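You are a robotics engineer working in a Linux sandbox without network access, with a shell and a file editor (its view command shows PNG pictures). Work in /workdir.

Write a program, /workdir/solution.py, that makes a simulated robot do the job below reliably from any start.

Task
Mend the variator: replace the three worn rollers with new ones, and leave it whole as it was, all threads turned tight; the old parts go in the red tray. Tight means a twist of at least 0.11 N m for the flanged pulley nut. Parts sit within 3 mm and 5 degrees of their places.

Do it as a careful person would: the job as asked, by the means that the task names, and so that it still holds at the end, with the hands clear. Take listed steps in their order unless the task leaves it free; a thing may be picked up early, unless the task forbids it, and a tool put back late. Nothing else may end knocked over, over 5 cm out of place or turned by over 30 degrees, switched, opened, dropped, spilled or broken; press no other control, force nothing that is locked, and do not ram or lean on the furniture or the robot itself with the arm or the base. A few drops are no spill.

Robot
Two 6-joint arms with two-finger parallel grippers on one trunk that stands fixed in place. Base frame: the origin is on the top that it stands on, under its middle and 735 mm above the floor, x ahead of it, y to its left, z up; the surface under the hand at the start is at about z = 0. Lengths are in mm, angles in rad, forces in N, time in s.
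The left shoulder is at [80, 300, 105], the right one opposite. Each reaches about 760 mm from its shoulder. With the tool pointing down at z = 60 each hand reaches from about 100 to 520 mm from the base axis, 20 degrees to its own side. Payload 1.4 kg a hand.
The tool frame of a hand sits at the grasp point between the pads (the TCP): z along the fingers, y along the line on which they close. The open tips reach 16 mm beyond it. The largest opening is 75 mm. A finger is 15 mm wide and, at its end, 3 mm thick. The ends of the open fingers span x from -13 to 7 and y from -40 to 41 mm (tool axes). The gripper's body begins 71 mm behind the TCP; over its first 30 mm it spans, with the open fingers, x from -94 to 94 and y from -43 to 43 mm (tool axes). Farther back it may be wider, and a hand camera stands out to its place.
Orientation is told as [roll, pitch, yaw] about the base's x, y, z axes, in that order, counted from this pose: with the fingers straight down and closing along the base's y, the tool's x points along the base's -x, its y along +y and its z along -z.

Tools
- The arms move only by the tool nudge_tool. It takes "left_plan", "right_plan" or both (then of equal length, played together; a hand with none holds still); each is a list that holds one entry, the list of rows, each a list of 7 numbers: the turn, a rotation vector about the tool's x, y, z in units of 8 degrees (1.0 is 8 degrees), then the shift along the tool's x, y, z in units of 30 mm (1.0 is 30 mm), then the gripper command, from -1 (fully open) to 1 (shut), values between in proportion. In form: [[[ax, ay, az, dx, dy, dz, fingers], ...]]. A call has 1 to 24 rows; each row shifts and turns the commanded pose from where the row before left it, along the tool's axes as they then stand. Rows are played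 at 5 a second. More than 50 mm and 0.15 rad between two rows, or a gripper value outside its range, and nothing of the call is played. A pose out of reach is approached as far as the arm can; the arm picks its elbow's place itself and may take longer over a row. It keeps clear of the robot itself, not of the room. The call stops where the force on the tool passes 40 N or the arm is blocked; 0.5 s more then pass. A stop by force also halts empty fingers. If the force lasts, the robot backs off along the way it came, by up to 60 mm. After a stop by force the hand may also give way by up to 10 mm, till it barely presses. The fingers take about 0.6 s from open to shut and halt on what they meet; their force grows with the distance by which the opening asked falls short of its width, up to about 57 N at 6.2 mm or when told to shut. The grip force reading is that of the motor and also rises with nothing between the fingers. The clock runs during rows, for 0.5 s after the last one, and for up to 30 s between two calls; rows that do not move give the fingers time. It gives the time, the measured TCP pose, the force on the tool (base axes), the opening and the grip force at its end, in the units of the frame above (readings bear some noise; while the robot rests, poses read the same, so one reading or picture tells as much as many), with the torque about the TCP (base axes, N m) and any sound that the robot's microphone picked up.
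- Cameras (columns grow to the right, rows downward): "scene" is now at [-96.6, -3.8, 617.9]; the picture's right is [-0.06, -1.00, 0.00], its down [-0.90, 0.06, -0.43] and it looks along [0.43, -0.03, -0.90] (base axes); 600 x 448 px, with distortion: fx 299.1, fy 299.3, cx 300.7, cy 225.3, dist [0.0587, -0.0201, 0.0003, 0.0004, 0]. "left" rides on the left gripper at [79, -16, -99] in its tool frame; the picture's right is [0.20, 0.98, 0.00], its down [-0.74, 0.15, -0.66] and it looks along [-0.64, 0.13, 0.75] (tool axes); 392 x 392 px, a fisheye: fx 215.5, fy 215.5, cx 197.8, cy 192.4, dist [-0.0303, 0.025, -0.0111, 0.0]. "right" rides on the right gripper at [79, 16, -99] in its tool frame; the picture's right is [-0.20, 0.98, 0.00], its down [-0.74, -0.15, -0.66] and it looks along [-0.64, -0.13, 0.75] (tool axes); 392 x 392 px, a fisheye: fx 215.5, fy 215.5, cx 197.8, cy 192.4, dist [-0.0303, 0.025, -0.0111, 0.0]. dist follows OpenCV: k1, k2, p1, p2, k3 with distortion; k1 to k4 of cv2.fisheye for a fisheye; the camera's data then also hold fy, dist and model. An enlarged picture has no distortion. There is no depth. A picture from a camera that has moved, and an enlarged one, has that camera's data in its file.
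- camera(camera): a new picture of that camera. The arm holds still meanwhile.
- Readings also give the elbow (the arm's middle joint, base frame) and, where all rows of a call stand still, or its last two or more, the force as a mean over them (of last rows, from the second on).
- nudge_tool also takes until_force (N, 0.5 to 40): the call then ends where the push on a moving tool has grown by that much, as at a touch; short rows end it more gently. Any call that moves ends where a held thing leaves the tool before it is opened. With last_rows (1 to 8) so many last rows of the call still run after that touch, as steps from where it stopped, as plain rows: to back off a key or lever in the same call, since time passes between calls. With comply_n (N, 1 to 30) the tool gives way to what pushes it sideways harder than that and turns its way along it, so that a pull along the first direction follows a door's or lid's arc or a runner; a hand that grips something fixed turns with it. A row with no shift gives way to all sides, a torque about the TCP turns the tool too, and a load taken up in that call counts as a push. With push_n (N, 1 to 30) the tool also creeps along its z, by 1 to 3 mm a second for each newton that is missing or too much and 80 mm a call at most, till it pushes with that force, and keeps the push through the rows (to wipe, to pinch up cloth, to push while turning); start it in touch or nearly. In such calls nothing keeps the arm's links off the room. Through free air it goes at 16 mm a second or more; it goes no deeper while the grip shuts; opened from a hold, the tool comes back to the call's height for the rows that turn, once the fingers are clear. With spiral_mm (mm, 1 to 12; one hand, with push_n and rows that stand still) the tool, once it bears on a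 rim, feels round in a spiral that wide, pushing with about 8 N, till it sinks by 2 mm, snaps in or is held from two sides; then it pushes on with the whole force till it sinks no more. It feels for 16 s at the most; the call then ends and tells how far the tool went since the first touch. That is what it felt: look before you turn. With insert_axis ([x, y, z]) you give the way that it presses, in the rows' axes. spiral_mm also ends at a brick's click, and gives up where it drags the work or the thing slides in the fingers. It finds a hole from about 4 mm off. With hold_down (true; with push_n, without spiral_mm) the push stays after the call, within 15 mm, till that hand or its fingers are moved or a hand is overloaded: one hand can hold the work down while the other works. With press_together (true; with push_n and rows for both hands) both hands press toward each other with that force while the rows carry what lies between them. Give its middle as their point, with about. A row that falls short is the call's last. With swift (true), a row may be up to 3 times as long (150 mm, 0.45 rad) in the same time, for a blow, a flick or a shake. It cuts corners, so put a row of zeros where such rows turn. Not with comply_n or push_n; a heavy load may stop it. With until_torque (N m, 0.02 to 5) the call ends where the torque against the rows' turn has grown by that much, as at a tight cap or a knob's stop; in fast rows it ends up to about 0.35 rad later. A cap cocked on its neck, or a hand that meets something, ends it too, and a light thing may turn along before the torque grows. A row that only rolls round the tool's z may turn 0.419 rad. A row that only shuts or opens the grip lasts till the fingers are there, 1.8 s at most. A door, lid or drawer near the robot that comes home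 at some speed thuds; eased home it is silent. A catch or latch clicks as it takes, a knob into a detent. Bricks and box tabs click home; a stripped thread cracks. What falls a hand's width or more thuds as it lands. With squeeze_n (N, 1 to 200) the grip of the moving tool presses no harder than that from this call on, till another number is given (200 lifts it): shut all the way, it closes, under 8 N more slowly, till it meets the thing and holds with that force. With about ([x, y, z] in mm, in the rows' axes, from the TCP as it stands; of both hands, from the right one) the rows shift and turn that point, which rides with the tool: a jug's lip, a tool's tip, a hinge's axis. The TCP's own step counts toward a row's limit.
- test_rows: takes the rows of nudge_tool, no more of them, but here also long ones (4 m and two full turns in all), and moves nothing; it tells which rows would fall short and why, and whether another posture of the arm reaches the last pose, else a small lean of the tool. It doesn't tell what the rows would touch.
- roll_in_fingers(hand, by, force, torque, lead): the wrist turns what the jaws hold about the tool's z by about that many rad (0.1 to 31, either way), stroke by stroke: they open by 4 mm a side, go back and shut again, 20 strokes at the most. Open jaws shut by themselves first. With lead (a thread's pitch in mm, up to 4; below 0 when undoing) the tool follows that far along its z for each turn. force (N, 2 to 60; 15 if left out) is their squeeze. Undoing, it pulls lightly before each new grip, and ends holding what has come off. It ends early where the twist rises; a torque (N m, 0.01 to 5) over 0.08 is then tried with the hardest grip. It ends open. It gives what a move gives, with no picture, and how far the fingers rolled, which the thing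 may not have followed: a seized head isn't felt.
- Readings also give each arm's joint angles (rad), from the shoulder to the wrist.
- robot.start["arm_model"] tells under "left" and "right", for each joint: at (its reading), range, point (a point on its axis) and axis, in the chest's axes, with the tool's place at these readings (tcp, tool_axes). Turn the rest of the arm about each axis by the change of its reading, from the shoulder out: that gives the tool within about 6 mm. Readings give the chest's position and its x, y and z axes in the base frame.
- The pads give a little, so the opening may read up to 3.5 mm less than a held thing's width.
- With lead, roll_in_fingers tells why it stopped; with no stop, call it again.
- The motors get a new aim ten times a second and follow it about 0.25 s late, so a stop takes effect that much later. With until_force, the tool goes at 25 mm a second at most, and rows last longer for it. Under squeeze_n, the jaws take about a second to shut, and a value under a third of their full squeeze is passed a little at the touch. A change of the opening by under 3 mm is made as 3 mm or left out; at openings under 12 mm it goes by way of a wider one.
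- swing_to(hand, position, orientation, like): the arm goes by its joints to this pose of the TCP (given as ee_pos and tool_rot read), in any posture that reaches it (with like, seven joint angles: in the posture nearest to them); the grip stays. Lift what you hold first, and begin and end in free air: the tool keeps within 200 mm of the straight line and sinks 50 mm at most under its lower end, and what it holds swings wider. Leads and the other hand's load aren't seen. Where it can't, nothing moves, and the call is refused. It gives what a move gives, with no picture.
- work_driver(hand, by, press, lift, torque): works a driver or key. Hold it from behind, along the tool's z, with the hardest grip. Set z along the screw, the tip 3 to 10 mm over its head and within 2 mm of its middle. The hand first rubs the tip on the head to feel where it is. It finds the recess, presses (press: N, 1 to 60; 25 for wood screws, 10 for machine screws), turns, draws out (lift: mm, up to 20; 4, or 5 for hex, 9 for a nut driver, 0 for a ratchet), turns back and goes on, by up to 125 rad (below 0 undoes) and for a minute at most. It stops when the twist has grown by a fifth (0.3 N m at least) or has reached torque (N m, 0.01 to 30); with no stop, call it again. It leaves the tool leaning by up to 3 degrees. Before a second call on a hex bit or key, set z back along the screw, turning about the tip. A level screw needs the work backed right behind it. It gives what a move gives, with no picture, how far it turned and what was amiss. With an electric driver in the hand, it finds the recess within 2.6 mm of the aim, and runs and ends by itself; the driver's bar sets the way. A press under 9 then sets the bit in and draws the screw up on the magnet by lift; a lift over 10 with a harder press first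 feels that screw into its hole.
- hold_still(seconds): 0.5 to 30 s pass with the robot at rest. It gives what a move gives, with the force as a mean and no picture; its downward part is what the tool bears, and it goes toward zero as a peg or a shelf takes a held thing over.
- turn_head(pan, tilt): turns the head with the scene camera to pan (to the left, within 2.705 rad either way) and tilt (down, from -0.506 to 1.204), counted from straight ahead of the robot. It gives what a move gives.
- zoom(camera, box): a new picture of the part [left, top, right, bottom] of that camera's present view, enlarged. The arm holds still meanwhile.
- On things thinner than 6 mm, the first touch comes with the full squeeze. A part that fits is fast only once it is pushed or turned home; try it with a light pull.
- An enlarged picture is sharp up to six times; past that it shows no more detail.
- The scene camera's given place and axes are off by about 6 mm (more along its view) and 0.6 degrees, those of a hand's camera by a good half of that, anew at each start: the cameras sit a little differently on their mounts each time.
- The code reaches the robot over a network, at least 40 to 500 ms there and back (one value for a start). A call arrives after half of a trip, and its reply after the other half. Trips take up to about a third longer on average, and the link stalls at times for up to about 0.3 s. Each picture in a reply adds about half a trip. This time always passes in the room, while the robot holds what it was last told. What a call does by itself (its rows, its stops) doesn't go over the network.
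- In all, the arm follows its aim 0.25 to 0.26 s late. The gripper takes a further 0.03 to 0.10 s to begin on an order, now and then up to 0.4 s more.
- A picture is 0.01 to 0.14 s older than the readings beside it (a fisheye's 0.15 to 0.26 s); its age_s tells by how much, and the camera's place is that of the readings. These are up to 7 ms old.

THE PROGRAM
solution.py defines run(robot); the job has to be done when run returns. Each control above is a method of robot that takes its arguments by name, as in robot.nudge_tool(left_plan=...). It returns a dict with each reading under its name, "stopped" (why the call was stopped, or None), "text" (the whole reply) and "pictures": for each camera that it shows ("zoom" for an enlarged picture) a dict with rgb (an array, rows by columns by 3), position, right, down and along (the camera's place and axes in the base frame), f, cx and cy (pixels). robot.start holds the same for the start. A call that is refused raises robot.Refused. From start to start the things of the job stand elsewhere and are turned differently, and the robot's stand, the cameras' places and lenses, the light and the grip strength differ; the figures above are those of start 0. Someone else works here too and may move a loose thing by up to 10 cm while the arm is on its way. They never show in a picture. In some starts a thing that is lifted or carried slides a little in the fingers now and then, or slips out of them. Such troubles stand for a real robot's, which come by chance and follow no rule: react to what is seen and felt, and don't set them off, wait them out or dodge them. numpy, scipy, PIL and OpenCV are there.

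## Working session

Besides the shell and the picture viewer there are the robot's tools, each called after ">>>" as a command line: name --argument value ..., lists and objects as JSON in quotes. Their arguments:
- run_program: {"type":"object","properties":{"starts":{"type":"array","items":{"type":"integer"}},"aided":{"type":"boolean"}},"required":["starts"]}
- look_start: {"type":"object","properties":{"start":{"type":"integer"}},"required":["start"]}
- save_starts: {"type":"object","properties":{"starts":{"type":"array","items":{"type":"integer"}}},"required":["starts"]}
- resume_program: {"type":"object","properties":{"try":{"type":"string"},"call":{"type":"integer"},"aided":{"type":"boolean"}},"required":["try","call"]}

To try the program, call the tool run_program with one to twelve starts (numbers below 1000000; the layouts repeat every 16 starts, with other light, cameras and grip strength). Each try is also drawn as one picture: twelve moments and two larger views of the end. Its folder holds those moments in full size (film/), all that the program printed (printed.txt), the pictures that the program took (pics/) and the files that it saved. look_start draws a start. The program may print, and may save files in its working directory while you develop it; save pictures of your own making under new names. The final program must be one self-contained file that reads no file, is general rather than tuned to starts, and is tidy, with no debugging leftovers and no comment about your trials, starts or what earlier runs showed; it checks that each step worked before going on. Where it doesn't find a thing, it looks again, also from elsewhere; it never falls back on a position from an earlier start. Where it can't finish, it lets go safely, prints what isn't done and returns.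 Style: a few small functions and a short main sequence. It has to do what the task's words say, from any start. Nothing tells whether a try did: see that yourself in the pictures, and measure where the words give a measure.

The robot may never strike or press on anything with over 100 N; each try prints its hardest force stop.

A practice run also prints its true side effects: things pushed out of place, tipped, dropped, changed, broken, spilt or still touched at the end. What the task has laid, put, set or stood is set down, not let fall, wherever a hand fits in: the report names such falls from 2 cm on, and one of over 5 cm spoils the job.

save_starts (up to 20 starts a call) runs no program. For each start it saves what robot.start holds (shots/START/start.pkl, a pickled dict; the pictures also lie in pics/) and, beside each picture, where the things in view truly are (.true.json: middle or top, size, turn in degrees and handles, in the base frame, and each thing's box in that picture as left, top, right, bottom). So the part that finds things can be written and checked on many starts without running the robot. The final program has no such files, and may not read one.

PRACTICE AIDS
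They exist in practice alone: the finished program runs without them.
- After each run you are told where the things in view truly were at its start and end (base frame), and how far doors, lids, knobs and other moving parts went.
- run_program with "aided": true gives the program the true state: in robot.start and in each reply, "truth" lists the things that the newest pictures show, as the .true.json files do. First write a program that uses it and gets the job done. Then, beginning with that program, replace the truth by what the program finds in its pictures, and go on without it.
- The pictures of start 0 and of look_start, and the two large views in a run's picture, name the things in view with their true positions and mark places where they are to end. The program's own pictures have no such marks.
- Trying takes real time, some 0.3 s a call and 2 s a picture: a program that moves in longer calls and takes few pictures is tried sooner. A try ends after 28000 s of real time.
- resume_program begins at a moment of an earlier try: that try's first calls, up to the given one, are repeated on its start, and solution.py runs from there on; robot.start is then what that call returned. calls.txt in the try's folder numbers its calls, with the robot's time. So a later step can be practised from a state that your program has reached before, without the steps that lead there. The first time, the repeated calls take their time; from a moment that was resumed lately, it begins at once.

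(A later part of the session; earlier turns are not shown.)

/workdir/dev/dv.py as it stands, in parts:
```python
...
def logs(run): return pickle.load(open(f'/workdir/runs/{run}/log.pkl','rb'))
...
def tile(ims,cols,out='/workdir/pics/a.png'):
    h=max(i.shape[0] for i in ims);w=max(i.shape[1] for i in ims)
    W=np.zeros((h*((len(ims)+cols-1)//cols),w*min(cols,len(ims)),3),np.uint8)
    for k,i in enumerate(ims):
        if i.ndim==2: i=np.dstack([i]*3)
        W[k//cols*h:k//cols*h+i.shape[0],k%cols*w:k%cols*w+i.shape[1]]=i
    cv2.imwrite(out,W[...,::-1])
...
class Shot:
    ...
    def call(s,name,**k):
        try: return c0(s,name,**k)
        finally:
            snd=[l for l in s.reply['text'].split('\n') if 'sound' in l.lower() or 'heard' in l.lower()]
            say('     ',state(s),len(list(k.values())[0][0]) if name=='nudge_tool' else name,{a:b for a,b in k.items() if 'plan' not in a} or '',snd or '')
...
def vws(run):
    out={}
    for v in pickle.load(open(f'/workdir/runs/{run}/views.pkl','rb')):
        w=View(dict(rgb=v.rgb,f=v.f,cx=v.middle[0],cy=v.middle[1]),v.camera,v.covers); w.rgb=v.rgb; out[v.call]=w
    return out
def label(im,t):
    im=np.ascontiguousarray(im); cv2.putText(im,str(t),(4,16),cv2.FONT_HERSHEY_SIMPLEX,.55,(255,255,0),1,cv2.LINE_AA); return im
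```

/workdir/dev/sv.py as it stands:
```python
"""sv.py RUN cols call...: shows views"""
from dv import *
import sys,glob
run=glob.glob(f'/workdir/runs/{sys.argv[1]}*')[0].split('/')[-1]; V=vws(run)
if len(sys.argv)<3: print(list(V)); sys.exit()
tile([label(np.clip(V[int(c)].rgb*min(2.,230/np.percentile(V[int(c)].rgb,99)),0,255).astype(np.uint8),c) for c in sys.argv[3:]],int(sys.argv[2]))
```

View /workdir/runs/018_start0/film.png

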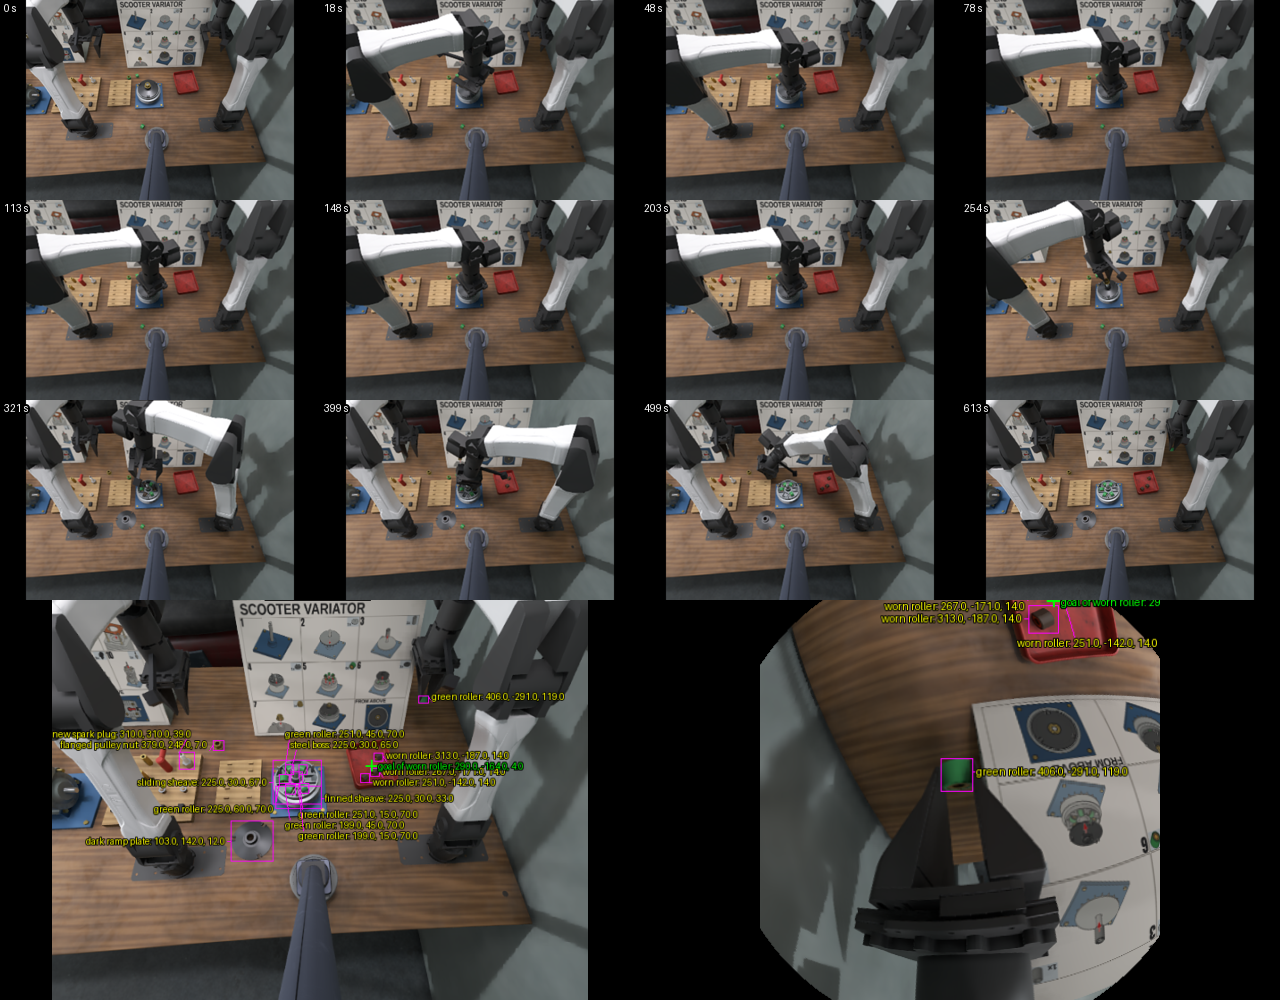

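```bash
cd /workdir/dev && cat > t25.py <<'E'
from dv import *
import glob
for run in sorted(glob.glob('/workdir/runs/01[78]*')):
    run=run.split('/')[-1]; L=logs(run)
    R=[r for n,k,r in L if 'left_elbow' in r]
    e={s:np.array([r[s+'_elbow'] for r in R]) for s in('left','right')}
    print(run,'left max y',e['left'][e['left'][:,1].argmax()],'right min y',e['right'][e['right'][:,1].argmin()],'minx',e['left'][:,0].min(),e['right'][:,0].min())
    for r in R:
        if r['stopped'] and 'blocked' in r['stopped']: print('   blocked',r['right_elbow'],r['right_joint angles'])
print(L[0][2]['arm_model']['right'])
E
python3 t25.py
```

```text
017_start1 left max y [ -8.9 365.1 342.9] right min y [ 195.9 -299.   342.1] minx -10.1 85.0
017_start13 left max y [ 25.9 335.2 360. ] right min y [ 196.8 -299.1  342. ] minx 25.9 105.0
017_start2 left max y [196.9 300.9 342.1] right min y [  55.1 -316.9  365.8] minx 74.9 54.3
017_start5 left max y [ 48. 316. 366.] right min y [  21.9 -346.9  356.8] minx 48.0 21.1
018_start0 left max y [ 49. 344. 361.] right min y [  56.9 -407.1  336. ] minx 49.0 -1.0
   blocked [56.9, -407.1, 336.0] [1.539, -0.503, 0.0, 2.211, 1.141, 1.918, 0.866]
018_start12 left max y [ 84.  439.9 313.1] right min y [ 196.  -299.1  342. ] minx -47.0 86.2
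018_start14 left max y [ 57.9 309.  366.8] right min y [  59.1 -323.2  364.9] minx 57.9 35.1
018_start3 left max y [-17.  347.  345.1] right min y [ 193.  -302.1  344. ] minx -17.0 73.0
018_start7 left max y [ 38.8 368.1 353.1] right min y [ 207.  -300.1  337. ] minx 38.8 93.9
018_start9 left max y [-54.9 362.9 322.1] right min y [  59.  -410.8  333.9] minx -56.9 -4.8
   blocked [59.0, -410.8, 333.9] [1.562, -0.518, 0.0, 2.124, 1.211, 2.065, 0.911]
{'at': [0.00628, 0.45623, 0.0, 1.2809, 1.43501, 1.56399, 0.01012], 'range': [[-2.58309, 3.01942], [-1.53589, 2.05949], [0.0, 0.0], [0.03491, 3.05433], [-1.53589, 1.53589], [0.03491, 3.10669], [-2.05949, 2.05949]], 'point': [[60.0, -300.0, -40.9], [80.0, -299.8, 0.0], [80.0, -299.8, 0.0], [196.3, -299.1, 237.0], [447.8, -297.5, 255.7], [485.1, -297.3, 180.5], [444.5, -297.3, 146.4]], 'axis': [[0.0, 0.0, 1.0], [-0.0063, 1.0, 0.0], [0.0, 0.0, 0.0], [-0.0063, 1.0, 0.0], [-0.0063, 1.0, 0.0], [-0.9995, -0.0063, 0.0305], [-0.0306, 0.0065, -0.9995]], 'slides': [False, False, False, False, False, False, False], 'tcp': [396.5, -296.3, 16.8], 'tool_axes': [[-0.9995, 0.0038, 0.0306], [0.0039, 1.0, 0.0064], [-0.0306, 0.0065, -0.9995]]}
```

```bash
cd /workdir && python3 - <<'E'
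import cv2,numpy as np,glob
ims=[cv2.imread(glob.glob(f'shots/{k}/pics/*scene.png')[0]) for k in range(16)]
ims=[cv2.resize(i,(400,299)) for i in ims]
cv2.imwrite('pics/a.png',np.vstack([np.hstack(ims[i:i+4]) for i in range(0,16,4)]))
E
```

```text
(no output)
```

View /workdir/pics/a.png

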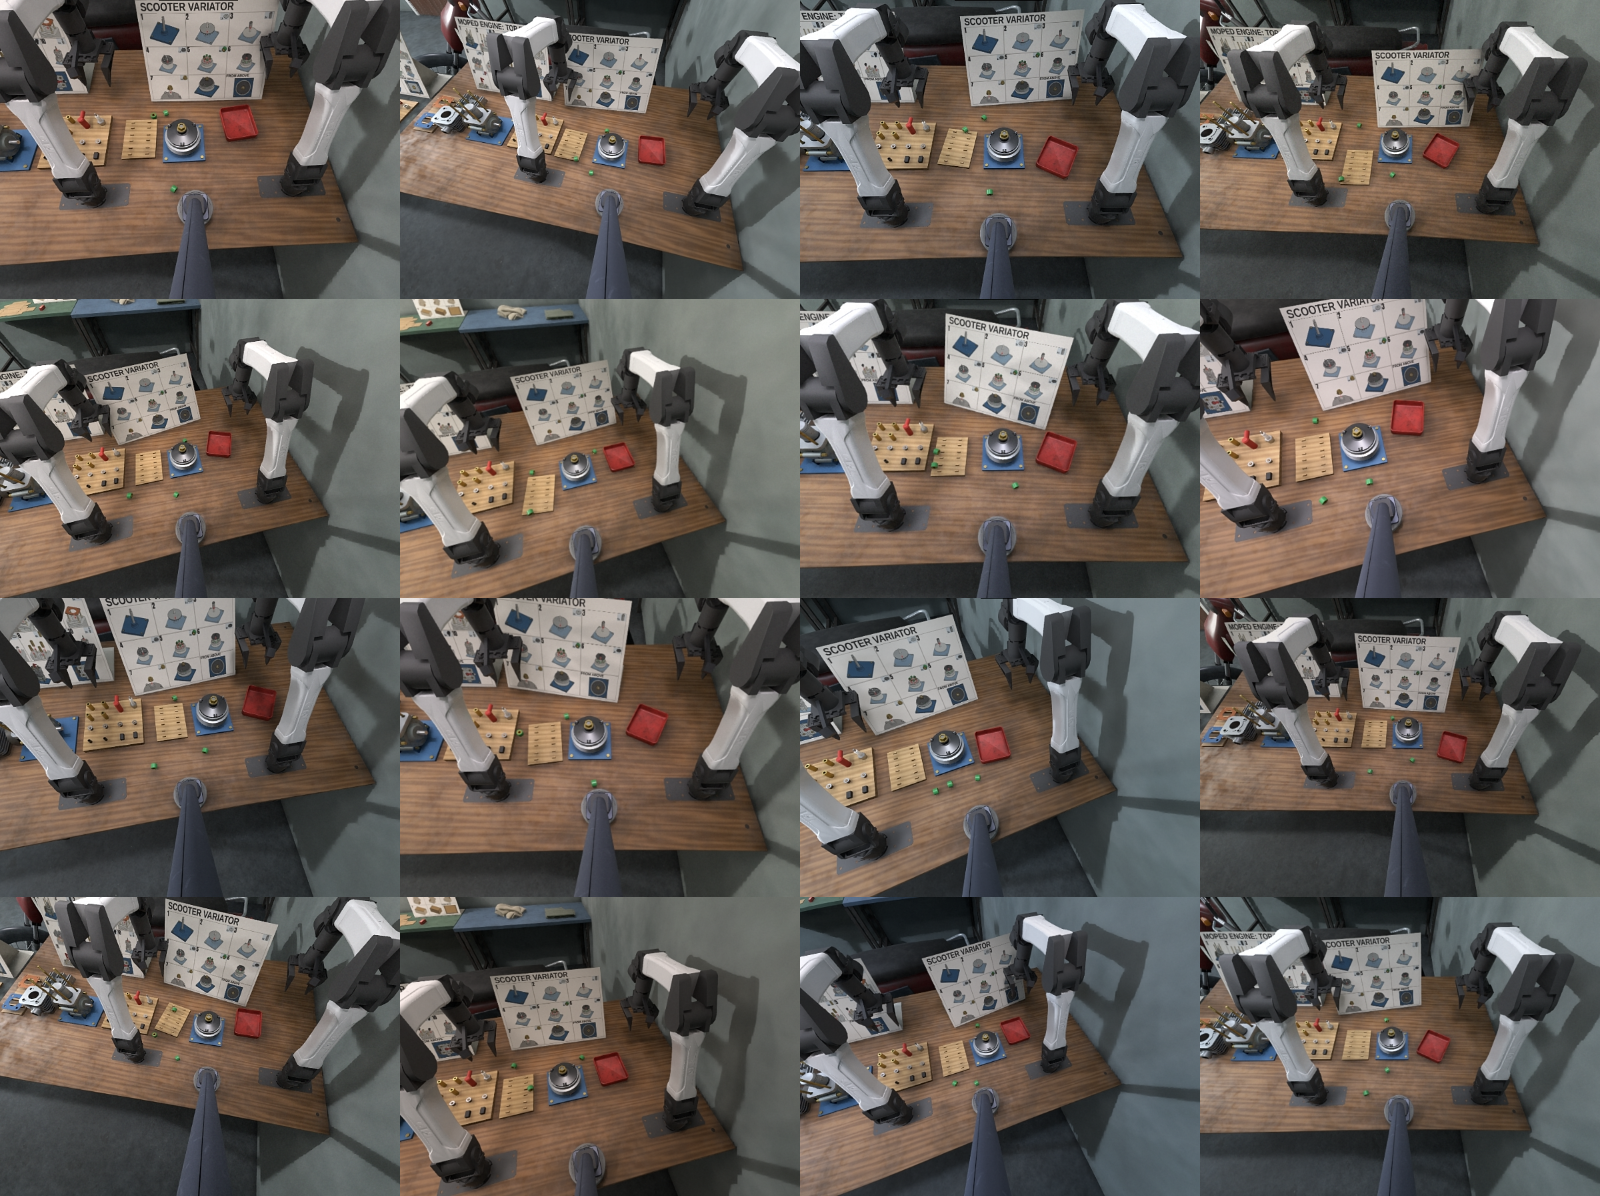

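```bash
cd /workdir && grep -v "^      #" runs/018_start9/dbg.txt | sed -n '/> put_in_new_rollers/,$p' | grep -v "find_posts\|go  \|sight\|roller_grips\|enter_ch\|leave_ch" | cut -c1-170 | head -90
```

```text
> put_in_new_rollers #189
> read_channels #189
  = {'new': [0, 2, 4], 'worn': [], 'none': [1, 3, 5]} posts -58.8
> inspect_roller #191
  inspect_roller = [318.94 117.22   5.94] z [ 0.31 -0.95  0.  ]
> pick_roller #193
    locate #197 met 1.00 at [318.19 116.5    7.33] z [ 0.3  -0.95  0.  ] yaw 17.8 shift [-0.75 -0.73  1.4   0.07 -0.17 -0.18]
    locate #199 met 1.00 at [317.08 114.84   7.67] z [ 0.3  -0.95 -0.  ] yaw 17.6 shift [-1.11 -1.66  0.34  0.13  0.11 -0.18]
    locate #203 met 0.98 at [316.46 115.43  32.35] z [ 0.29 -0.96  0.  ] yaw -163.2 shift [ 0.4   0.28 -0.39 -0.33 -0.22 -0.72]
> seat_roller #203
    lower True miss [-0.05  0.4   1.53 -0.03 -0.43 -0.04]
> read_channels #212
  = {'new': [0, 1, 2, 4], 'worn': [], 'none': [3, 5]} posts -58.8
> inspect_roller #215
  inspect_roller = [248.56 273.47   8.79] z [-0.01 -0.01  1.  ]
> pick_roller #217
    locate #221 met 0.87 at [251.24 271.63   6.35] z [-0.02 -0.02  1.  ] yaw 2.8 shift [ 2.68 -1.85 -2.44  0.8  -0.35  1.38]
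    locate #223 met 0.80 at [251.31 271.76   6.43] z [-0.02 -0.02  1.  ] yaw 4.3 shift [ 0.07  0.13  0.08 -0.17  0.16  1.46]
    locate #230 met 0.67 at [248.09 276.29  31.35] z [-0.   -0.02  1.  ] yaw 4.0 shift [-1.61  3.66  0.06 -0.23  0.87 -0.21]
> lay_aside #230
    lower True miss [ 0.01  1.27 -2.4   1.24  0.22  0.03]
> read_channels #239
  = {'new': [0, 1, 2, 4], 'worn': [], 'none': [3, 5]} posts -58.8
> inspect_roller #242
  inspect_roller = [75.73 16.99 10.55] z [ 0.21 -0.98  0.01]
> pick_roller #244
   !! locate the left camera does not show the part where it should be
> put_in_new_rollers #256
> read_channels #256
  = {'new': [0, 1, 2, 4], 'worn': [], 'none': [3, 5]} posts -58.8
> inspect_roller #259
  inspect_roller = [75.79 17.08 10.59] z [ 0.2  -0.98 -0.  ]
> pick_roller #261
   !! locate the left camera does not show the part where it should be
> put_in_new_rollers #273
> read_channels #273
  = {'new': [0, 1, 2, 4], 'worn': [], 'none': [3, 5]} posts -58.8
> inspect_roller #276
  inspect_roller = [75.68 17.54 10.44] z [ 0.2  -0.98 -0.02]
> pick_roller #278
    locate #306 met 0.66 at [74.19 17.15 12.71] z [ 0.19 -0.98  0.02] yaw 11.1 shift [-1.49 -0.39  2.27 -2.22  0.21 -0.35]
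   !! locate the left camera does not show the part where it should be
> put_in_new_rollers #309
> read_channels #309
  = {'new': [0, 1, 2, 4], 'worn': [], 'none': [3, 5]} posts -58.8
> inspect_roller #312
  inspect_roller = [75.77 16.9  10.57] z [ 0.2  -0.98 -0.01]
> pick_roller #314
   !! locate the left camera does not show the part where it should be
> put_in_new_rollers #326
> read_channels #326
  = {'new': [0, 1, 2, 4], 'worn': [], 'none': [3, 5]} posts -58.8
> inspect_roller #329
  inspect_roller = [75.49 16.76 10.55] z [ 0.21 -0.98 -0.01]
> pick_roller #331
    locate #343 met 0.45 at [74.08 16.87 12.19] z [ 0.21 -0.98 -0.01] yaw 12.2 shift [-1.41  0.11  1.64  0.19 -0.44  0.4 ]
   !! locate the left camera does not show the part where it should be
> put_in_new_rollers #345
> read_channels #345
  = {'new': [0, 1, 2, 4], 'worn': [], 'none': [3, 5]} posts -58.8
> inspect_roller #348
  inspect_roller = [75.71 17.07 10.39] z [ 0.2  -0.98  0.  ]
> pick_roller #350
    locate #378 met 0.62 at [73.65 17.02 13.21] z [ 0.19 -0.98  0.02] yaw 11.0 shift [-2.07 -0.05  2.81 -1.18  0.06 -0.54]
    locate #380 met 0.44 at [73.14 16.84 13.46] z [ 0.19 -0.98  0.02] yaw 10.9 shift [-0.51 -0.18  0.26  0.4  -0.48 -0.09]
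    locate #385 met 0.72 at [74.19 14.42 39.91] z [ 0.21 -0.96 -0.18] yaw -168.8 shift [ 0.59 -0.67  0.6  -4.14 -0.23 -0.4 ]
> seat_roller #385
    lower True miss [-0.19  0.54  0.29 -0.23 -0.15 -0.02]
> read_channels #396
  = {'new': [0, 1, 2, 3, 4], 'worn': [], 'none': [5]} posts -60.0
> inspect_roller #399
  inspect_roller = [122.74 -63.09  11.72] z [-0.   -0.01  1.  ]
> pick_roller #401
    locate #405 met 0.88 at [121.31 -59.     9.97] z [-0.02 -0.01  1.  ] yaw 7.1 shift [-1.44  4.08 -1.75 -0.   -1.    3.97]
    locate #407 met 0.76 at [121.46 -59.02   9.56] z [-0.01 -0.01  1.  ] yaw 7.5 shift [ 0.15 -0.01 -0.41 -0.06  0.33  0.4 ]
    locate #412 met 0.75 at [124.25 -58.96  34.45] z [-0.04 -0.02  1.  ] yaw 7.4 shift [ 3.04  0.9  -1.05  0.31 -1.61 -0.04]
> lay_aside #412
    lower True miss [0.56 0.94 1.16 0.03 0.08 0.24]
> read_channels #420
  = {'new': [0, 1, 2, 3, 4], 'worn': [], 'none': [5]} posts -60.0
> inspect_roller #423
  inspect_roller = [ 142.75 -123.91   11.63] z [-0.01 -0.    1.  ]
> pick_roller #425
    locate #429 met 0.85 at [ 142.48 -119.81    9.27] z [-0.02 -0.    1.  ] yaw 3.1 shift [-0.27  4.1  -2.36 -0.32 -0.76  3.56]
    locate #432 met 0.77 at [ 142.38 -119.72    9.05] z [-0.02  0.    1.  ] yaw 4.0 shift [-0.1   0.09 -0.22 -0.08  0.24  0.97]
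    locate #436 met 0.71 at [ 140.23 -120.95   35.9 ] z [ 0.02 -0.01  1.  ] yaw 4.1 shift [-1.74  0.76  0.41  0.16  2.08  0.04]
> lay_aside #436
    lower True miss [-0.44 -1.28 -1.44 -0.35  0.37  0.16]
> read_channels #445
  = {'new': [0, 1, 2, 3, 4], 'worn': [], 'none': [5]} posts -60.0
```

```bash
cd /workdir && sed -n '/> pick_roller #217/,/> read_channels #239/p;/> pick_roller #401/,/> read_channels #420/p' runs/018_start9/dbg.txt | cut -c1-150 | grep "#"; cd dev; python3 sv.py 018_start9 4 221 223 230 255 306 308 380 385 405 407 412 424
```

```text
> pick_roller #217
> roller_grips #217
      #219 t475 l tip[253.4 270.4 137.4] rpy[-0.4 -0.1 -8.8] F[1. 0. 1.] Tz0.01 w33.3  1  
      #220 t479 l tip[249.6 273.7  44. ] rpy[  0.5 -37.9  29.7] F[ 0. -2.  1.] Tz0.01 w33.3  15  
    locate #221 met 0.87 at [251.24 271.63   6.35] z [-0.02 -0.02  1.  ] yaw 2.8 shift [ 2.68 -1.85 -2.44  0.8  -0.35  1.38]
      #222 t482 l tip[253.5 272.6  22.1] rpy[ -0.  -38.2  30. ] F[ 0. -0.  1.] Tz0.01 w33.3  9  
    locate #223 met 0.80 at [251.31 271.76   6.43] z [-0.02 -0.02  1.  ] yaw 4.3 shift [ 0.07  0.13  0.08 -0.17  0.16  1.46]
      #224 t485 l tip[255.9 268.9   7.5] rpy[ -1.7 -38.4  30.9] F[-0. -1.  1.] Tz0.06 w33.0  8  
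      #225 t488 l tip[253.2 270.    4.4] rpy[ -0.8 -37.7  29.9] F[-1. -2.  2.] Tz0.0 w33.0  9  
      #226 t490 l tip[251.1 270.9   3.6] rpy[  0.3 -37.3  29.8] F[ 0. -0.  2.] Tz-0.03 w33.0  10  
      #227 t493 l tip[252.4 272.1   6.1] rpy[ -1.  -38.1  30.2] F[-0. -2.  2.] Tz-0.01 w33.0  10  
      #228 t495 l tip[251.  276.2   4.5] rpy[  0.3 -38.3  29.8] F[ 1. -1. -0.] Tz-0.01 w18.9  1 {'squeeze_n': 30} 
      #229 t496 l tip[249.4 277.   29.4] rpy[  0.2 -38.3  29.8] F[-0.  0. -1.] Tz0.01 w18.9  5  
    locate #230 met 0.67 at [248.09 276.29  31.35] z [-0.   -0.02  1.  ] yaw 4.0 shift [-1.61  3.66  0.06 -0.23  0.87 -0.21]
> lay_aside #230
      #232 t503 l tip[122.9 -60.5  77.4] rpy[ -0.2 -26.9 -80.2] F[ 2. -3.  1.] Tz-0.08 w18.9  24  
      #233 t504 l tip[123.6 -59.8  27.7] rpy[  0.  -26.8 -80. ] F[-0.  0.  1.] Tz0.03 w18.9  3  
      #234 t507 l tip[119.9 -60.5  14.6] rpy[ -0.1 -28.  -80.4] F[ 1. -0.  0.] Tz-0.02 w18.9  8  
      #235 t509 l tip[120.  -61.5  10.1] rpy[  0.  -27.9 -80.7] F[0. 1. 3.] Tz0.0 w18.9  7  
      #236 t510 l tip[120.5 -61.9   9.8] rpy[  0.  -28.5 -80.6] F[-0.  2.  5.] Tz-0.03 w18.9  4  
      #237 t512 l tip[120.1 -62.4   9.3] rpy[  0.  -29.  -80.6] F[1. 0. 6.] Tz0.0 w18.9  3  
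      #238 t513 l tip[120.6 -62.5   9.7] rpy[  0.  -29.1 -80.6] F[ 0. -0.  1.] Tz-0.02 w33.9  1  
      #239 t515 l tip[120.6 -59.9  33.3] rpy[  0.  -28.8 -80.6] F[ 0. -0. -2.] Tz0.01 w33.9  6  
> read_channels #239
> pick_roller #401
> roller_grips #401
      #403 t802 r tip[134.8 -67.6 138.5] rpy[-0.   0.  76.6] F[ 1. -0. -1.] Tz-0.01 w33.0  1  
      #404 t806 r tip[122.5 -63.2  48.6] rpy[  0.2 -37.9  29.9] F[-0. -0.  1.] Tz0.06 w33.0  16  
    locate #405 met 0.88 at [121.31 -59.     9.97] z [-0.02 -0.01  1.  ] yaw 7.1 shift [-1.44  4.08 -1.75 -0.   -1.    3.97]
      #406 t809 r tip[122.2 -57.5  23.5] rpy[  0.1 -37.9  29.9] F[-0. -0.  1.] Tz0.0 w33.0  9  
    locate #407 met 0.76 at [121.46 -59.02   9.56] z [-0.01 -0.01  1.  ] yaw 7.5 shift [ 0.15 -0.01 -0.41 -0.06  0.33  0.4 ]
      #408 t812 r tip[123.4 -57.3   8.7] rpy[  0.  -38.2  30. ] F[-0.  0.  2.] Tz0.01 w33.0  8  
      #409 t814 r tip[123.  -58.6   7.5] rpy[ -0.3 -38.   30.3] F[-1.  0.  1.] Tz0.02 w33.0  9  
      #410 t816 r tip[123.3 -58.6   6.4] rpy[ -0.4 -38.   30.4] F[-1.  1.  0.] Tz0.0 w18.9  1 {'squeeze_n': 30} 
      #411 t818 r tip[123.  -59.4  32.4] rpy[ -0.1 -38.1  30.1] F[ 0.  0. -1.] Tz0.07 w18.9  5  
    locate #412 met 0.75 at [124.25 -58.96  34.45] z [-0.04 -0.02  1.  ] yaw 7.4 shift [ 3.04  0.9  -1.05  0.31 -1.61 -0.04]
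> lay_aside #412
      #414 t824 r tip[ 143.5 -119.7   29.5] rpy[  0.1 -27.6 110.5] F[ 1. -1.  1.] Tz0.0 w18.9  24  
      #415 t825 r tip[ 143.7 -119.8   29.5] rpy[  0.1 -27.6 110.5] F[0. 0. 2.] Tz-0.05 w18.9  1  
      #416 t828 r tip[ 144.2 -124.9   15.6] rpy[ -0.1 -27.6 110.8] F[-0.  0.  1.] Tz-0.02 w18.9  8  
      #417 t830 r tip[ 144.4 -118.7    8.8] rpy[ -0.7 -28.1 111.2] F[ 2. -2.  0.] Tz0.02 w18.9  8  
      #418 t832 r tip[ 143.8 -122.5    5.7] rpy[ -0.1 -27.9 110.6] F[1. 1. 2.] Tz-0.02 w18.9  4  
      #419 t833 r tip[ 143.1 -122.7    5.5] rpy[ -0.  -27.9 110.8] F[ 0. -0.  1.] Tz0.01 w33.9  1  
      #420 t834 r tip[ 144.1 -120.8   36.2] rpy[ -0.8 -28.4 111.1] F[-0.  0. -1.] Tz0.03 w33.9  5  
> read_channels #420Traceback (most recent call last):
  File "/workdir/dev/sv.py", line 6, in <module>
    tile([label(np.clip(V[int(c)].rgb*min(2.,230/np.percentile(V[int(c)].rgb,99)),0,255).astype(np.uint8),c) for c in sys.argv[3:]],int(sys.argv[2]))
                        ~^^^^^^^^
KeyError: 255
```

View /workdir/pics/a.png

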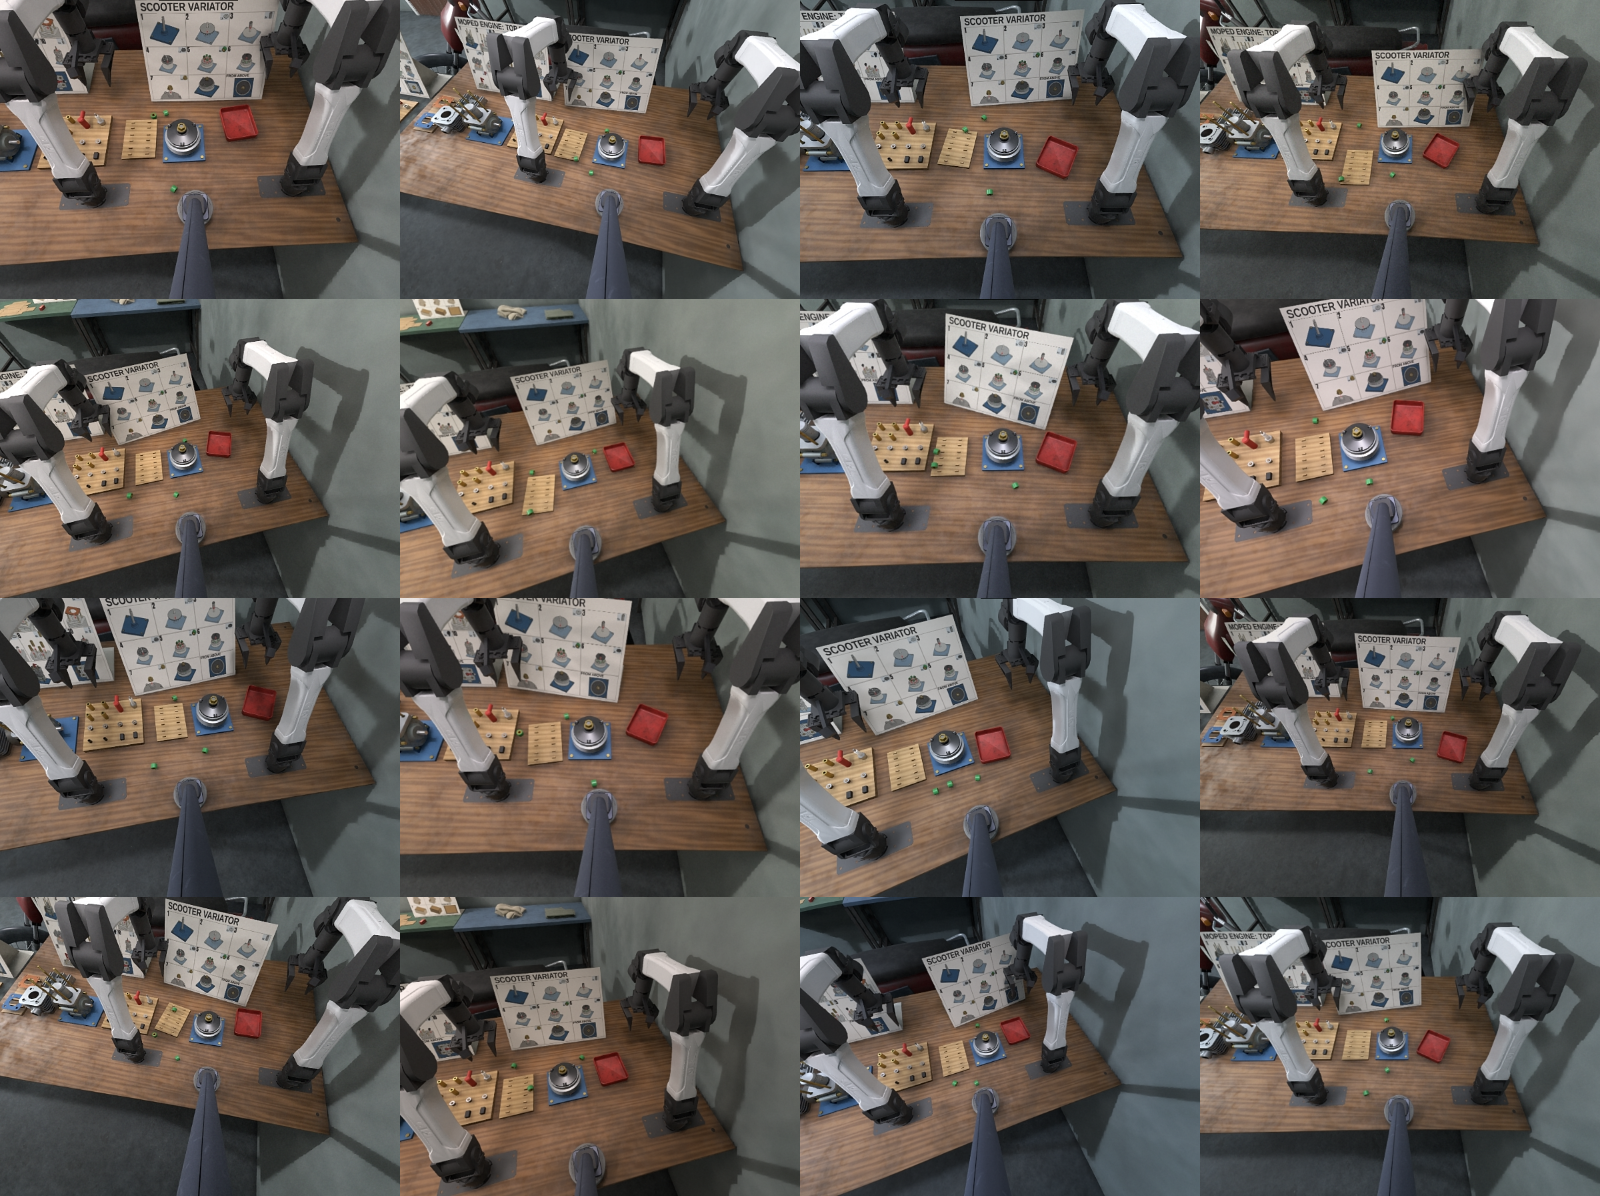

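```bash
cd /workdir/dev && cat > sv.py <<'E'
"""sv.py RUN cols call...: shows views (nearest at or after the call)"""
from dv import *
import sys,glob,os
if os.path.exists('/workdir/pics/a.png'): os.remove('/workdir/pics/a.png')
run=sorted(glob.glob(f'/workdir/runs/{sys.argv[1]}*'))[0].split('/')[-1]; V=vws(run)
if len(sys.argv)<3: print(list(V)); sys.exit()
cs=[min([k for k in V if k>=int(c)] or [max(V)]) for c in sys.argv[3:]]
tile([label(np.clip(V[c].rgb*min(2.,230/np.percentile(V[c].rgb,99)),0,255).astype(np.uint8),c) for c in cs],int(sys.argv[2]))
E
python3 sv.py 018_start9 4 221 223 230 255 306 308 380 385; sed -n '/> pick_roller #244/,/> read_channels #256/p;/> pick_roller #350/,/> seat_roller/p' ../runs/018_start9/dbg.txt | cut -c1-150 | grep "#"
```

```text
> pick_roller #244
> roller_grips #244
      #246 t532 l tip[396.4 297.6 105.3] rpy[ 0.1  0.7 -0.1] F[-1.  0.  1.] Tz0.0 w33.9  18  
      #248 t534 r tip[ 395.2 -295.9  106.1] rpy[ 0.5  1.9 -0.5] F[1. 0. 1.] Tz0.02 w25.8  7  
      #250 t537 l tip[397.1 295.9  99.7] rpy[0.  1.3 0.2] F[-0. -0.  1.] Tz-0.01 w33.9  8  
      #252 t540 r tip[ 397.2 -296.3  105.7] rpy[ 0.5  1.8 -0.1] F[1. 0. 1.] Tz-0.02 w25.8  7  
      #254 t541 l tip[397.  295.7  99.5] rpy[0.  1.3 0.2] F[0. 1. 1.] Tz-0.01 w28.8  1  
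      #255 t546 l tip[76.7 17.1 51. ] rpy[ 7.6 -6.3 11.8] F[ 1. -0. -0.] Tz0.01 w28.8  20  
> put_in_new_rollers #256
> read_channels #256
> pick_roller #350
> roller_grips #350
      #352 t717 l tip[397.4 297.6 101.3] rpy[-0.1  0.7 -0.1] F[0. 0. 1.] Tz0.01 w28.8  18  
      #354 t720 r tip[ 395.8 -295.8  104.5] rpy[ 0.5  2.2 -0.3] F[-1.  1.  0.] Tz0.03 w25.8  7  
      #356 t722 l tip[397.3 296.1  98.9] rpy[-0.3  1.3  0.2] F[0. 0. 1.] Tz-0.02 w28.8  8  
      #358 t725 r tip[ 396.5 -295.8  108.1] rpy[ 0.5  1.4 -0.3] F[-0.  0.  1.] Tz0.01 w25.8  8  
      #360 t728 l tip[392.8 295.5 100.9] rpy[-0.3  1.  -0. ] F[-0.  0.  1.] Tz0.0 w28.8  8  
      #362 t730 r tip[ 396.6 -296.   106.1] rpy[ 0.5  1.9 -0.1] F[ 0. -0.  1.] Tz0.03 w25.8  7  
      #364 t733 l tip[397.3 296.1  99.6] rpy[-0.3  1.   0.1] F[ 0. -1.  1.] Tz-0.02 w28.8  8  
      #366 t736 r tip[ 395.1 -296.3  104.2] rpy[ 0.5  2.  -0.4] F[1. 0. 1.] Tz-0.02 w25.8  7  
      #368 t738 l tip[395.7 296.7  99.7] rpy[-0.3  1.3  0.2] F[ 1. -0.  1.] Tz-0.01 w28.8  8  
      #370 t741 r tip[ 397.3 -296.1  106.9] rpy[ 0.5  1.6 -0.1] F[1. 0. 1.] Tz-0.05 w25.8  8  
      #372 t744 l tip[394.8 295.6  99. ] rpy[-0.3  1.   0.2] F[-0. -0.  1.] Tz0.04 w28.8  8  
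      #374 t746 r tip[ 395.8 -296.2  105.6] rpy[ 0.5  2.1 -0.4] F[-1. -0.  1.] Tz0.0 w25.8  7  
      #376 t748 l tip[394.7 295.6  98.9] rpy[-0.3  1.   0.2] F[-0.  1.  1.] Tz-0.03 w28.8  1  
      #377 t753 l tip[77.7 17.2 50.7] rpy[15.8 -6.2 11.2] F[0. 0. 0.] Tz-0.04 w28.8  20  
    locate #378 met 0.62 at [73.65 17.02 13.21] z [ 0.19 -0.98  0.02] yaw 11.0 shift [-2.07 -0.05  2.81 -1.18  0.06 -0.54]
      #379 t756 l tip[74.  16.8 31. ] rpy[16.5 -6.5 11.1] F[0. 0. 1.] Tz-0.05 w28.8  9  
    locate #380 met 0.44 at [73.14 16.84 13.46] z [ 0.19 -0.98  0.02] yaw 10.9 shift [-0.51 -0.18  0.26  0.4  -0.48 -0.09]
      #381 t758 l tip[72.1 17.6 13.5] rpy[15.5 -6.3 11. ] F[ 1. -1.  1.] Tz0.0 w28.8  8  
      #382 t761 l tip[72.5 16.7 13.6] rpy[15.4 -6.3 11.1] F[-0. -0. -0.] Tz-0.01 w28.8  10  
      #383 t763 l tip[73.3 15.3 15. ] rpy[14.8 -6.3 11.2] F[ 0. -1.  3.] Tz0.03 w14.7  1 {'squeeze_n': 30} 
      #384 t765 l tip[73.5 14.6 41.2] rpy[14.8 -6.3 11.1] F[-0. -2. -0.] Tz0.03 w14.4  5  
    locate #385 met 0.72 at [74.19 14.42 39.91] z [ 0.21 -0.96 -0.18] yaw -168.8 shift [ 0.59 -0.67  0.6  -4.14 -0.23 -0.4 ]
> seat_roller #385
```

View /workdir/pics/a.png

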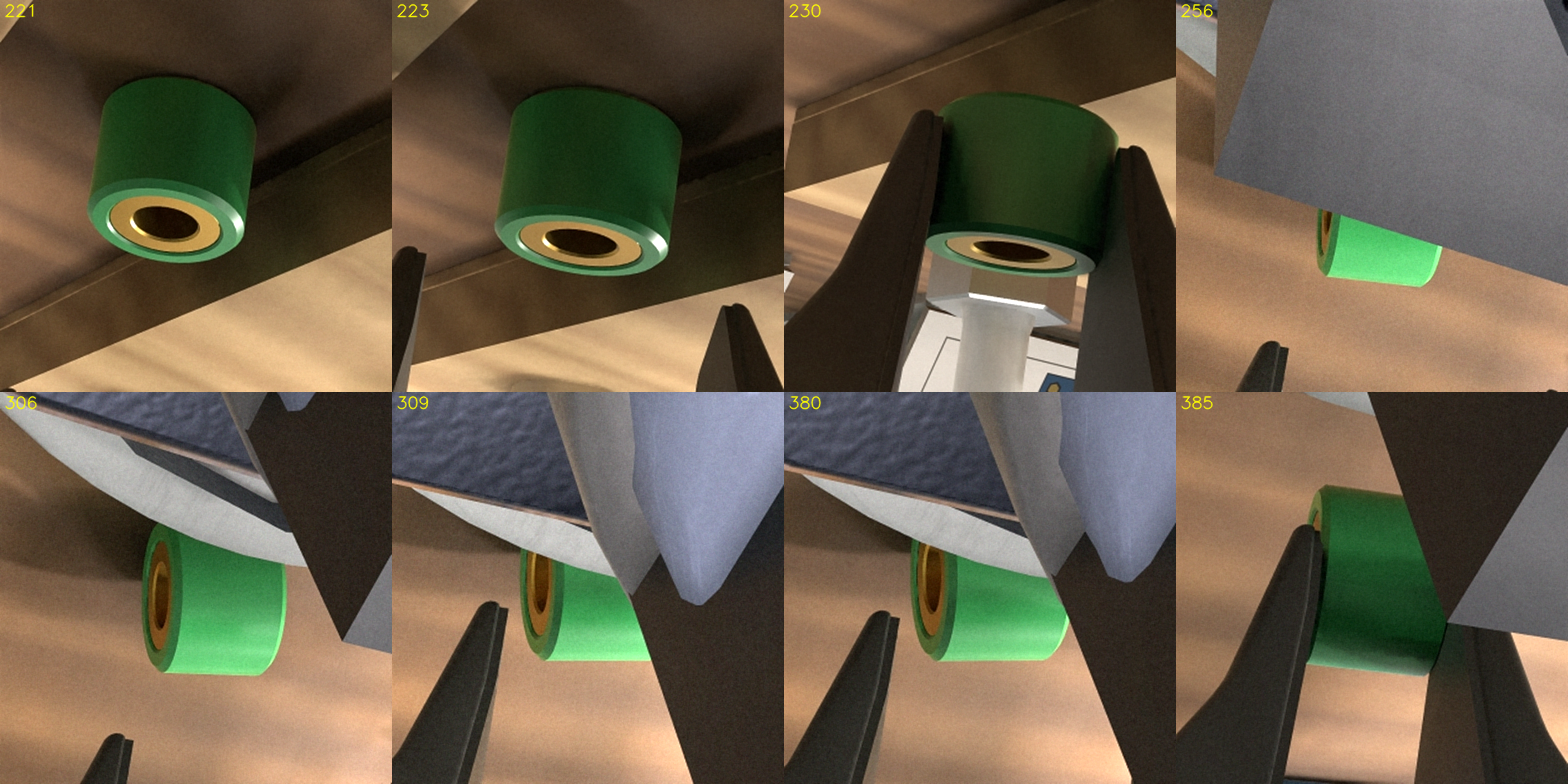

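```bash
cd /workdir && grep -B14 "!! take" runs/018_start7/dbg.txt | cut -c1-150; echo; grep -B13 "!! take" runs/018_start3/dbg.txt | cut -c1-150;  echo; tail -22 runs/018_start3/dbg.txt | cut -c1-150
```

```text
      #9 t16 l tip[222.9  35.2 141. ] rpy[  -0.3    0.4 -126.5] F[ 1. -3.  2.] Tz0.03 w74.9  23  
    sight #10 met 0.96 jump [-0.95  0.02 -0.39  0.24 -0.03  0.23]
      #11 t18 l tip[221.5  35.1 140.6] rpy[  -0.3    0.4 -126.3] F[ 2. -2.  2.] Tz-0.04 w32.3  1  
      #12 t20 l tip[222.8  33.3 125.9] rpy[  -0.     0.4 -135.5] F[ 2. -2.  1.] Tz-0.01 w32.3  7  
> see_nut #12
    sight #13 met 0.96 jump [-0.19  0.31 -0.2   0.02  0.02  0.02]
    locate #14 met 0.68 at [222.66  33.5  100.69] z [0.01 0.01 1.  ] yaw -0.2 shift [-0.14 -0.36 -0.31 -0.49  0.66 29.83]
  see_nut = [222.66  33.5  100.69] z [0.01 0.01 1.  ]
> grip_nut #14
      #15 t21 l tip[221.4  34.3 127.3] rpy[   0.4    0.  -121.1] F[-2.  2. -1.] Tz0.03 w32.3  3  
      #16 t24 l tip[224.   33.  105.2] rpy[   0.2    0.1 -119.9] F[-1. -0.  1.] Tz-0.03 w32.3  9  
      #17 t26 l tip[222.5  34.1 102.2] rpy[  -0.     0.4 -120. ] F[ 0. -1.  1.] Tz-0.02 w32.3  10  
    go  (1.2,) miss [ 0.26 -0.2   2.94 -0.33  0.17 -0.17]
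      #18 t27 l tip[223.5  33.8 102. ] rpy[  -0.1    0.2 -120.7] F[-0.  1.  1.] Tz-0.12 w25.1  1 {'squeeze_n': 40} 
   !! take the left fingers shut to 25.1 mm, not 18.3

    locate #312 met 0.87 at [117.41 238.47  19.34] z [ 0.94  0.33 -0.03] yaw 109.5 shift [-2.04  0.77  0.76 -1.01  2.9   0.61]
      #313 t602 l tip[117.2 238.1  39.7] rpy[ 8.8  6.  19.4] F[0. 1. 1.] Tz-0.01 w33.3  9  
      #314 t604 l tip[119.  239.   38.2] rpy[ 8.6  6.  19.4] F[-1. -1.  2.] Tz0.02 w33.3  9  
      #315 t606 l tip[119.5 238.4  40.7] rpy[ 8.1  5.3 19.5] F[1. 0. 0.] Tz-0.05 w33.3  9  
      #316 t608 l tip[118.1 238.3  41.3] rpy[ 8.3  5.5 19.5] F[1. 0. 0.] Tz-0.02 w33.3  9  
    go  (2,) miss [-1.02  0.33 -7.92 -0.5   0.36  0.02]
    locate #317 met 0.87 at [117.22 237.72  19.5 ] z [ 0.94  0.33 -0.03] yaw 109.4 shift [-0.19 -0.75  0.16 -1.   -0.25 -0.07]
      #318 t610 l tip[118.  238.3  41.3] rpy[ 8.3  5.5 19.5] F[ 1.  1. -0.] Tz-0.02 w33.3  9  
      #319 t611 l tip[118.  238.4  41.3] rpy[ 8.3  5.5 19.5] F[1. 0. 0.] Tz-0.02 w33.3  10  
      #320 t612 l tip[118.  238.4  41.2] rpy[ 8.3  5.5 19.5] F[ 1. -0.  1.] Tz-0.04 w33.3  10  
      #321 t613 l tip[117.9 238.4  41.2] rpy[ 8.4  5.5 19.4] F[1. 1. 1.] Tz-0.02 w33.3  10  
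    go  (1.2,) miss [ -1.02  -0.52 -23.66  -0.5    0.36   0.03]
      #322 t615 l tip[118.  238.3  40.1] rpy[ 8.4  5.5 19.8] F[ 1. -0.  1.] Tz-0.05 w0.0  1 {'squeeze_n': 30} 
   !! take the left fingers shut to 0.0 mm, not 19.3

      #326 t625 l tip[207.1 166.5 142.8] rpy[ -0.6  -0.4 -42.7] F[ 2. -1.  1.] Tz-0.04 w0.0  14  
  inspect_roller = [119.46 238.05  18.28] z [0.95 0.33 0.01]
> pick_roller #327
> roller_grips #327
      #384 t649 l tip[207.1 167.2 142.6] rpy[ -0.6  -0.3 -42.6] F[ 0. -1.  1.] Tz0.0 w33.0  1  
      #385 t653 l tip[118.4 239.1  51.5] rpy[ 0.5 20.1 19.1] F[ 0. -2.  0.] Tz0.02 w33.0  17  
    locate #386 met 0.87 at [116.69 238.27  18.34] z [ 0.95  0.32 -0.01] yaw 109.0 shift [-2.77  0.22  0.07 -0.27  1.12 -0.07]
      #387 t655 l tip[116.4 238.6  43.4] rpy[ 0.5 20.  19.1] F[0. 0. 0.] Tz0.0 w33.0  9  
      #388 t658 l tip[116.5 238.1  38.8] rpy[ 0.4 19.5 19.2] F[1. 0. 1.] Tz0.02 w33.0  9  
      #389 t660 l tip[117.4 238.3  35.1] rpy[ 0.2 19.2 19.2] F[ 0. -1.  1.] Tz0.05 w33.0  9  
    go  (2,) miss [-1.41 -0.29 -2.61 -0.49  0.71 -0.12]
    locate #390 met 0.72 at [116.25 237.7   19.76] z [ 0.94  0.33 -0.03] yaw 109.4 shift [-0.43 -0.57  1.42 -0.13  1.12  0.47]
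      #391 t662 l tip[117.4 238.3  35.1] rpy[ 0.2 19.2 19.2] F[ 1. -0.  1.] Tz0.01 w33.0  8  
      #392 t665 l tip[116.6 237.5  20.6] rpy[ 0.5 19.3 19.6] F[-0. -0.  1.] Tz-0.01 w33.0  9  
      #393 t667 l tip[115.1 238.1  20.2] rpy[ 0.8 19.5 19.7] F[ 0. -1.  0.] Tz0.02 w33.0  9  
    go  (1.2,) miss [ 0.52 -0.66 -2.34 -0.84  0.2   0.02]
      #394 t669 l tip[114.3 238.3  19.5] rpy[ 0.8 19.5 19.8] F[-2.  1.  0.] Tz-0.03 w18.9  1 {'squeeze_n': 30} 
      #395 t671 l tip[117.  238.1  45.1] rpy[ 0.1 18.5 19.8] F[ 1.  0. -2.] Tz0.06 w18.9  5  
    locate #396 met 0.80 at [119.24 239.23  42.16] z [ 0.93  0.36 -0.02] yaw 110.9 shift [ 0.3   1.72 -3.21 -0.58  0.1   1.26]
> lay_aside #396
      #397 t671 l tip[117.  238.1  45.1] rpy[ 0.1 18.5 19.8] F[ 1.  0. -2.] Tz0.06 w18.9  23  
cpu 33.535298817
```

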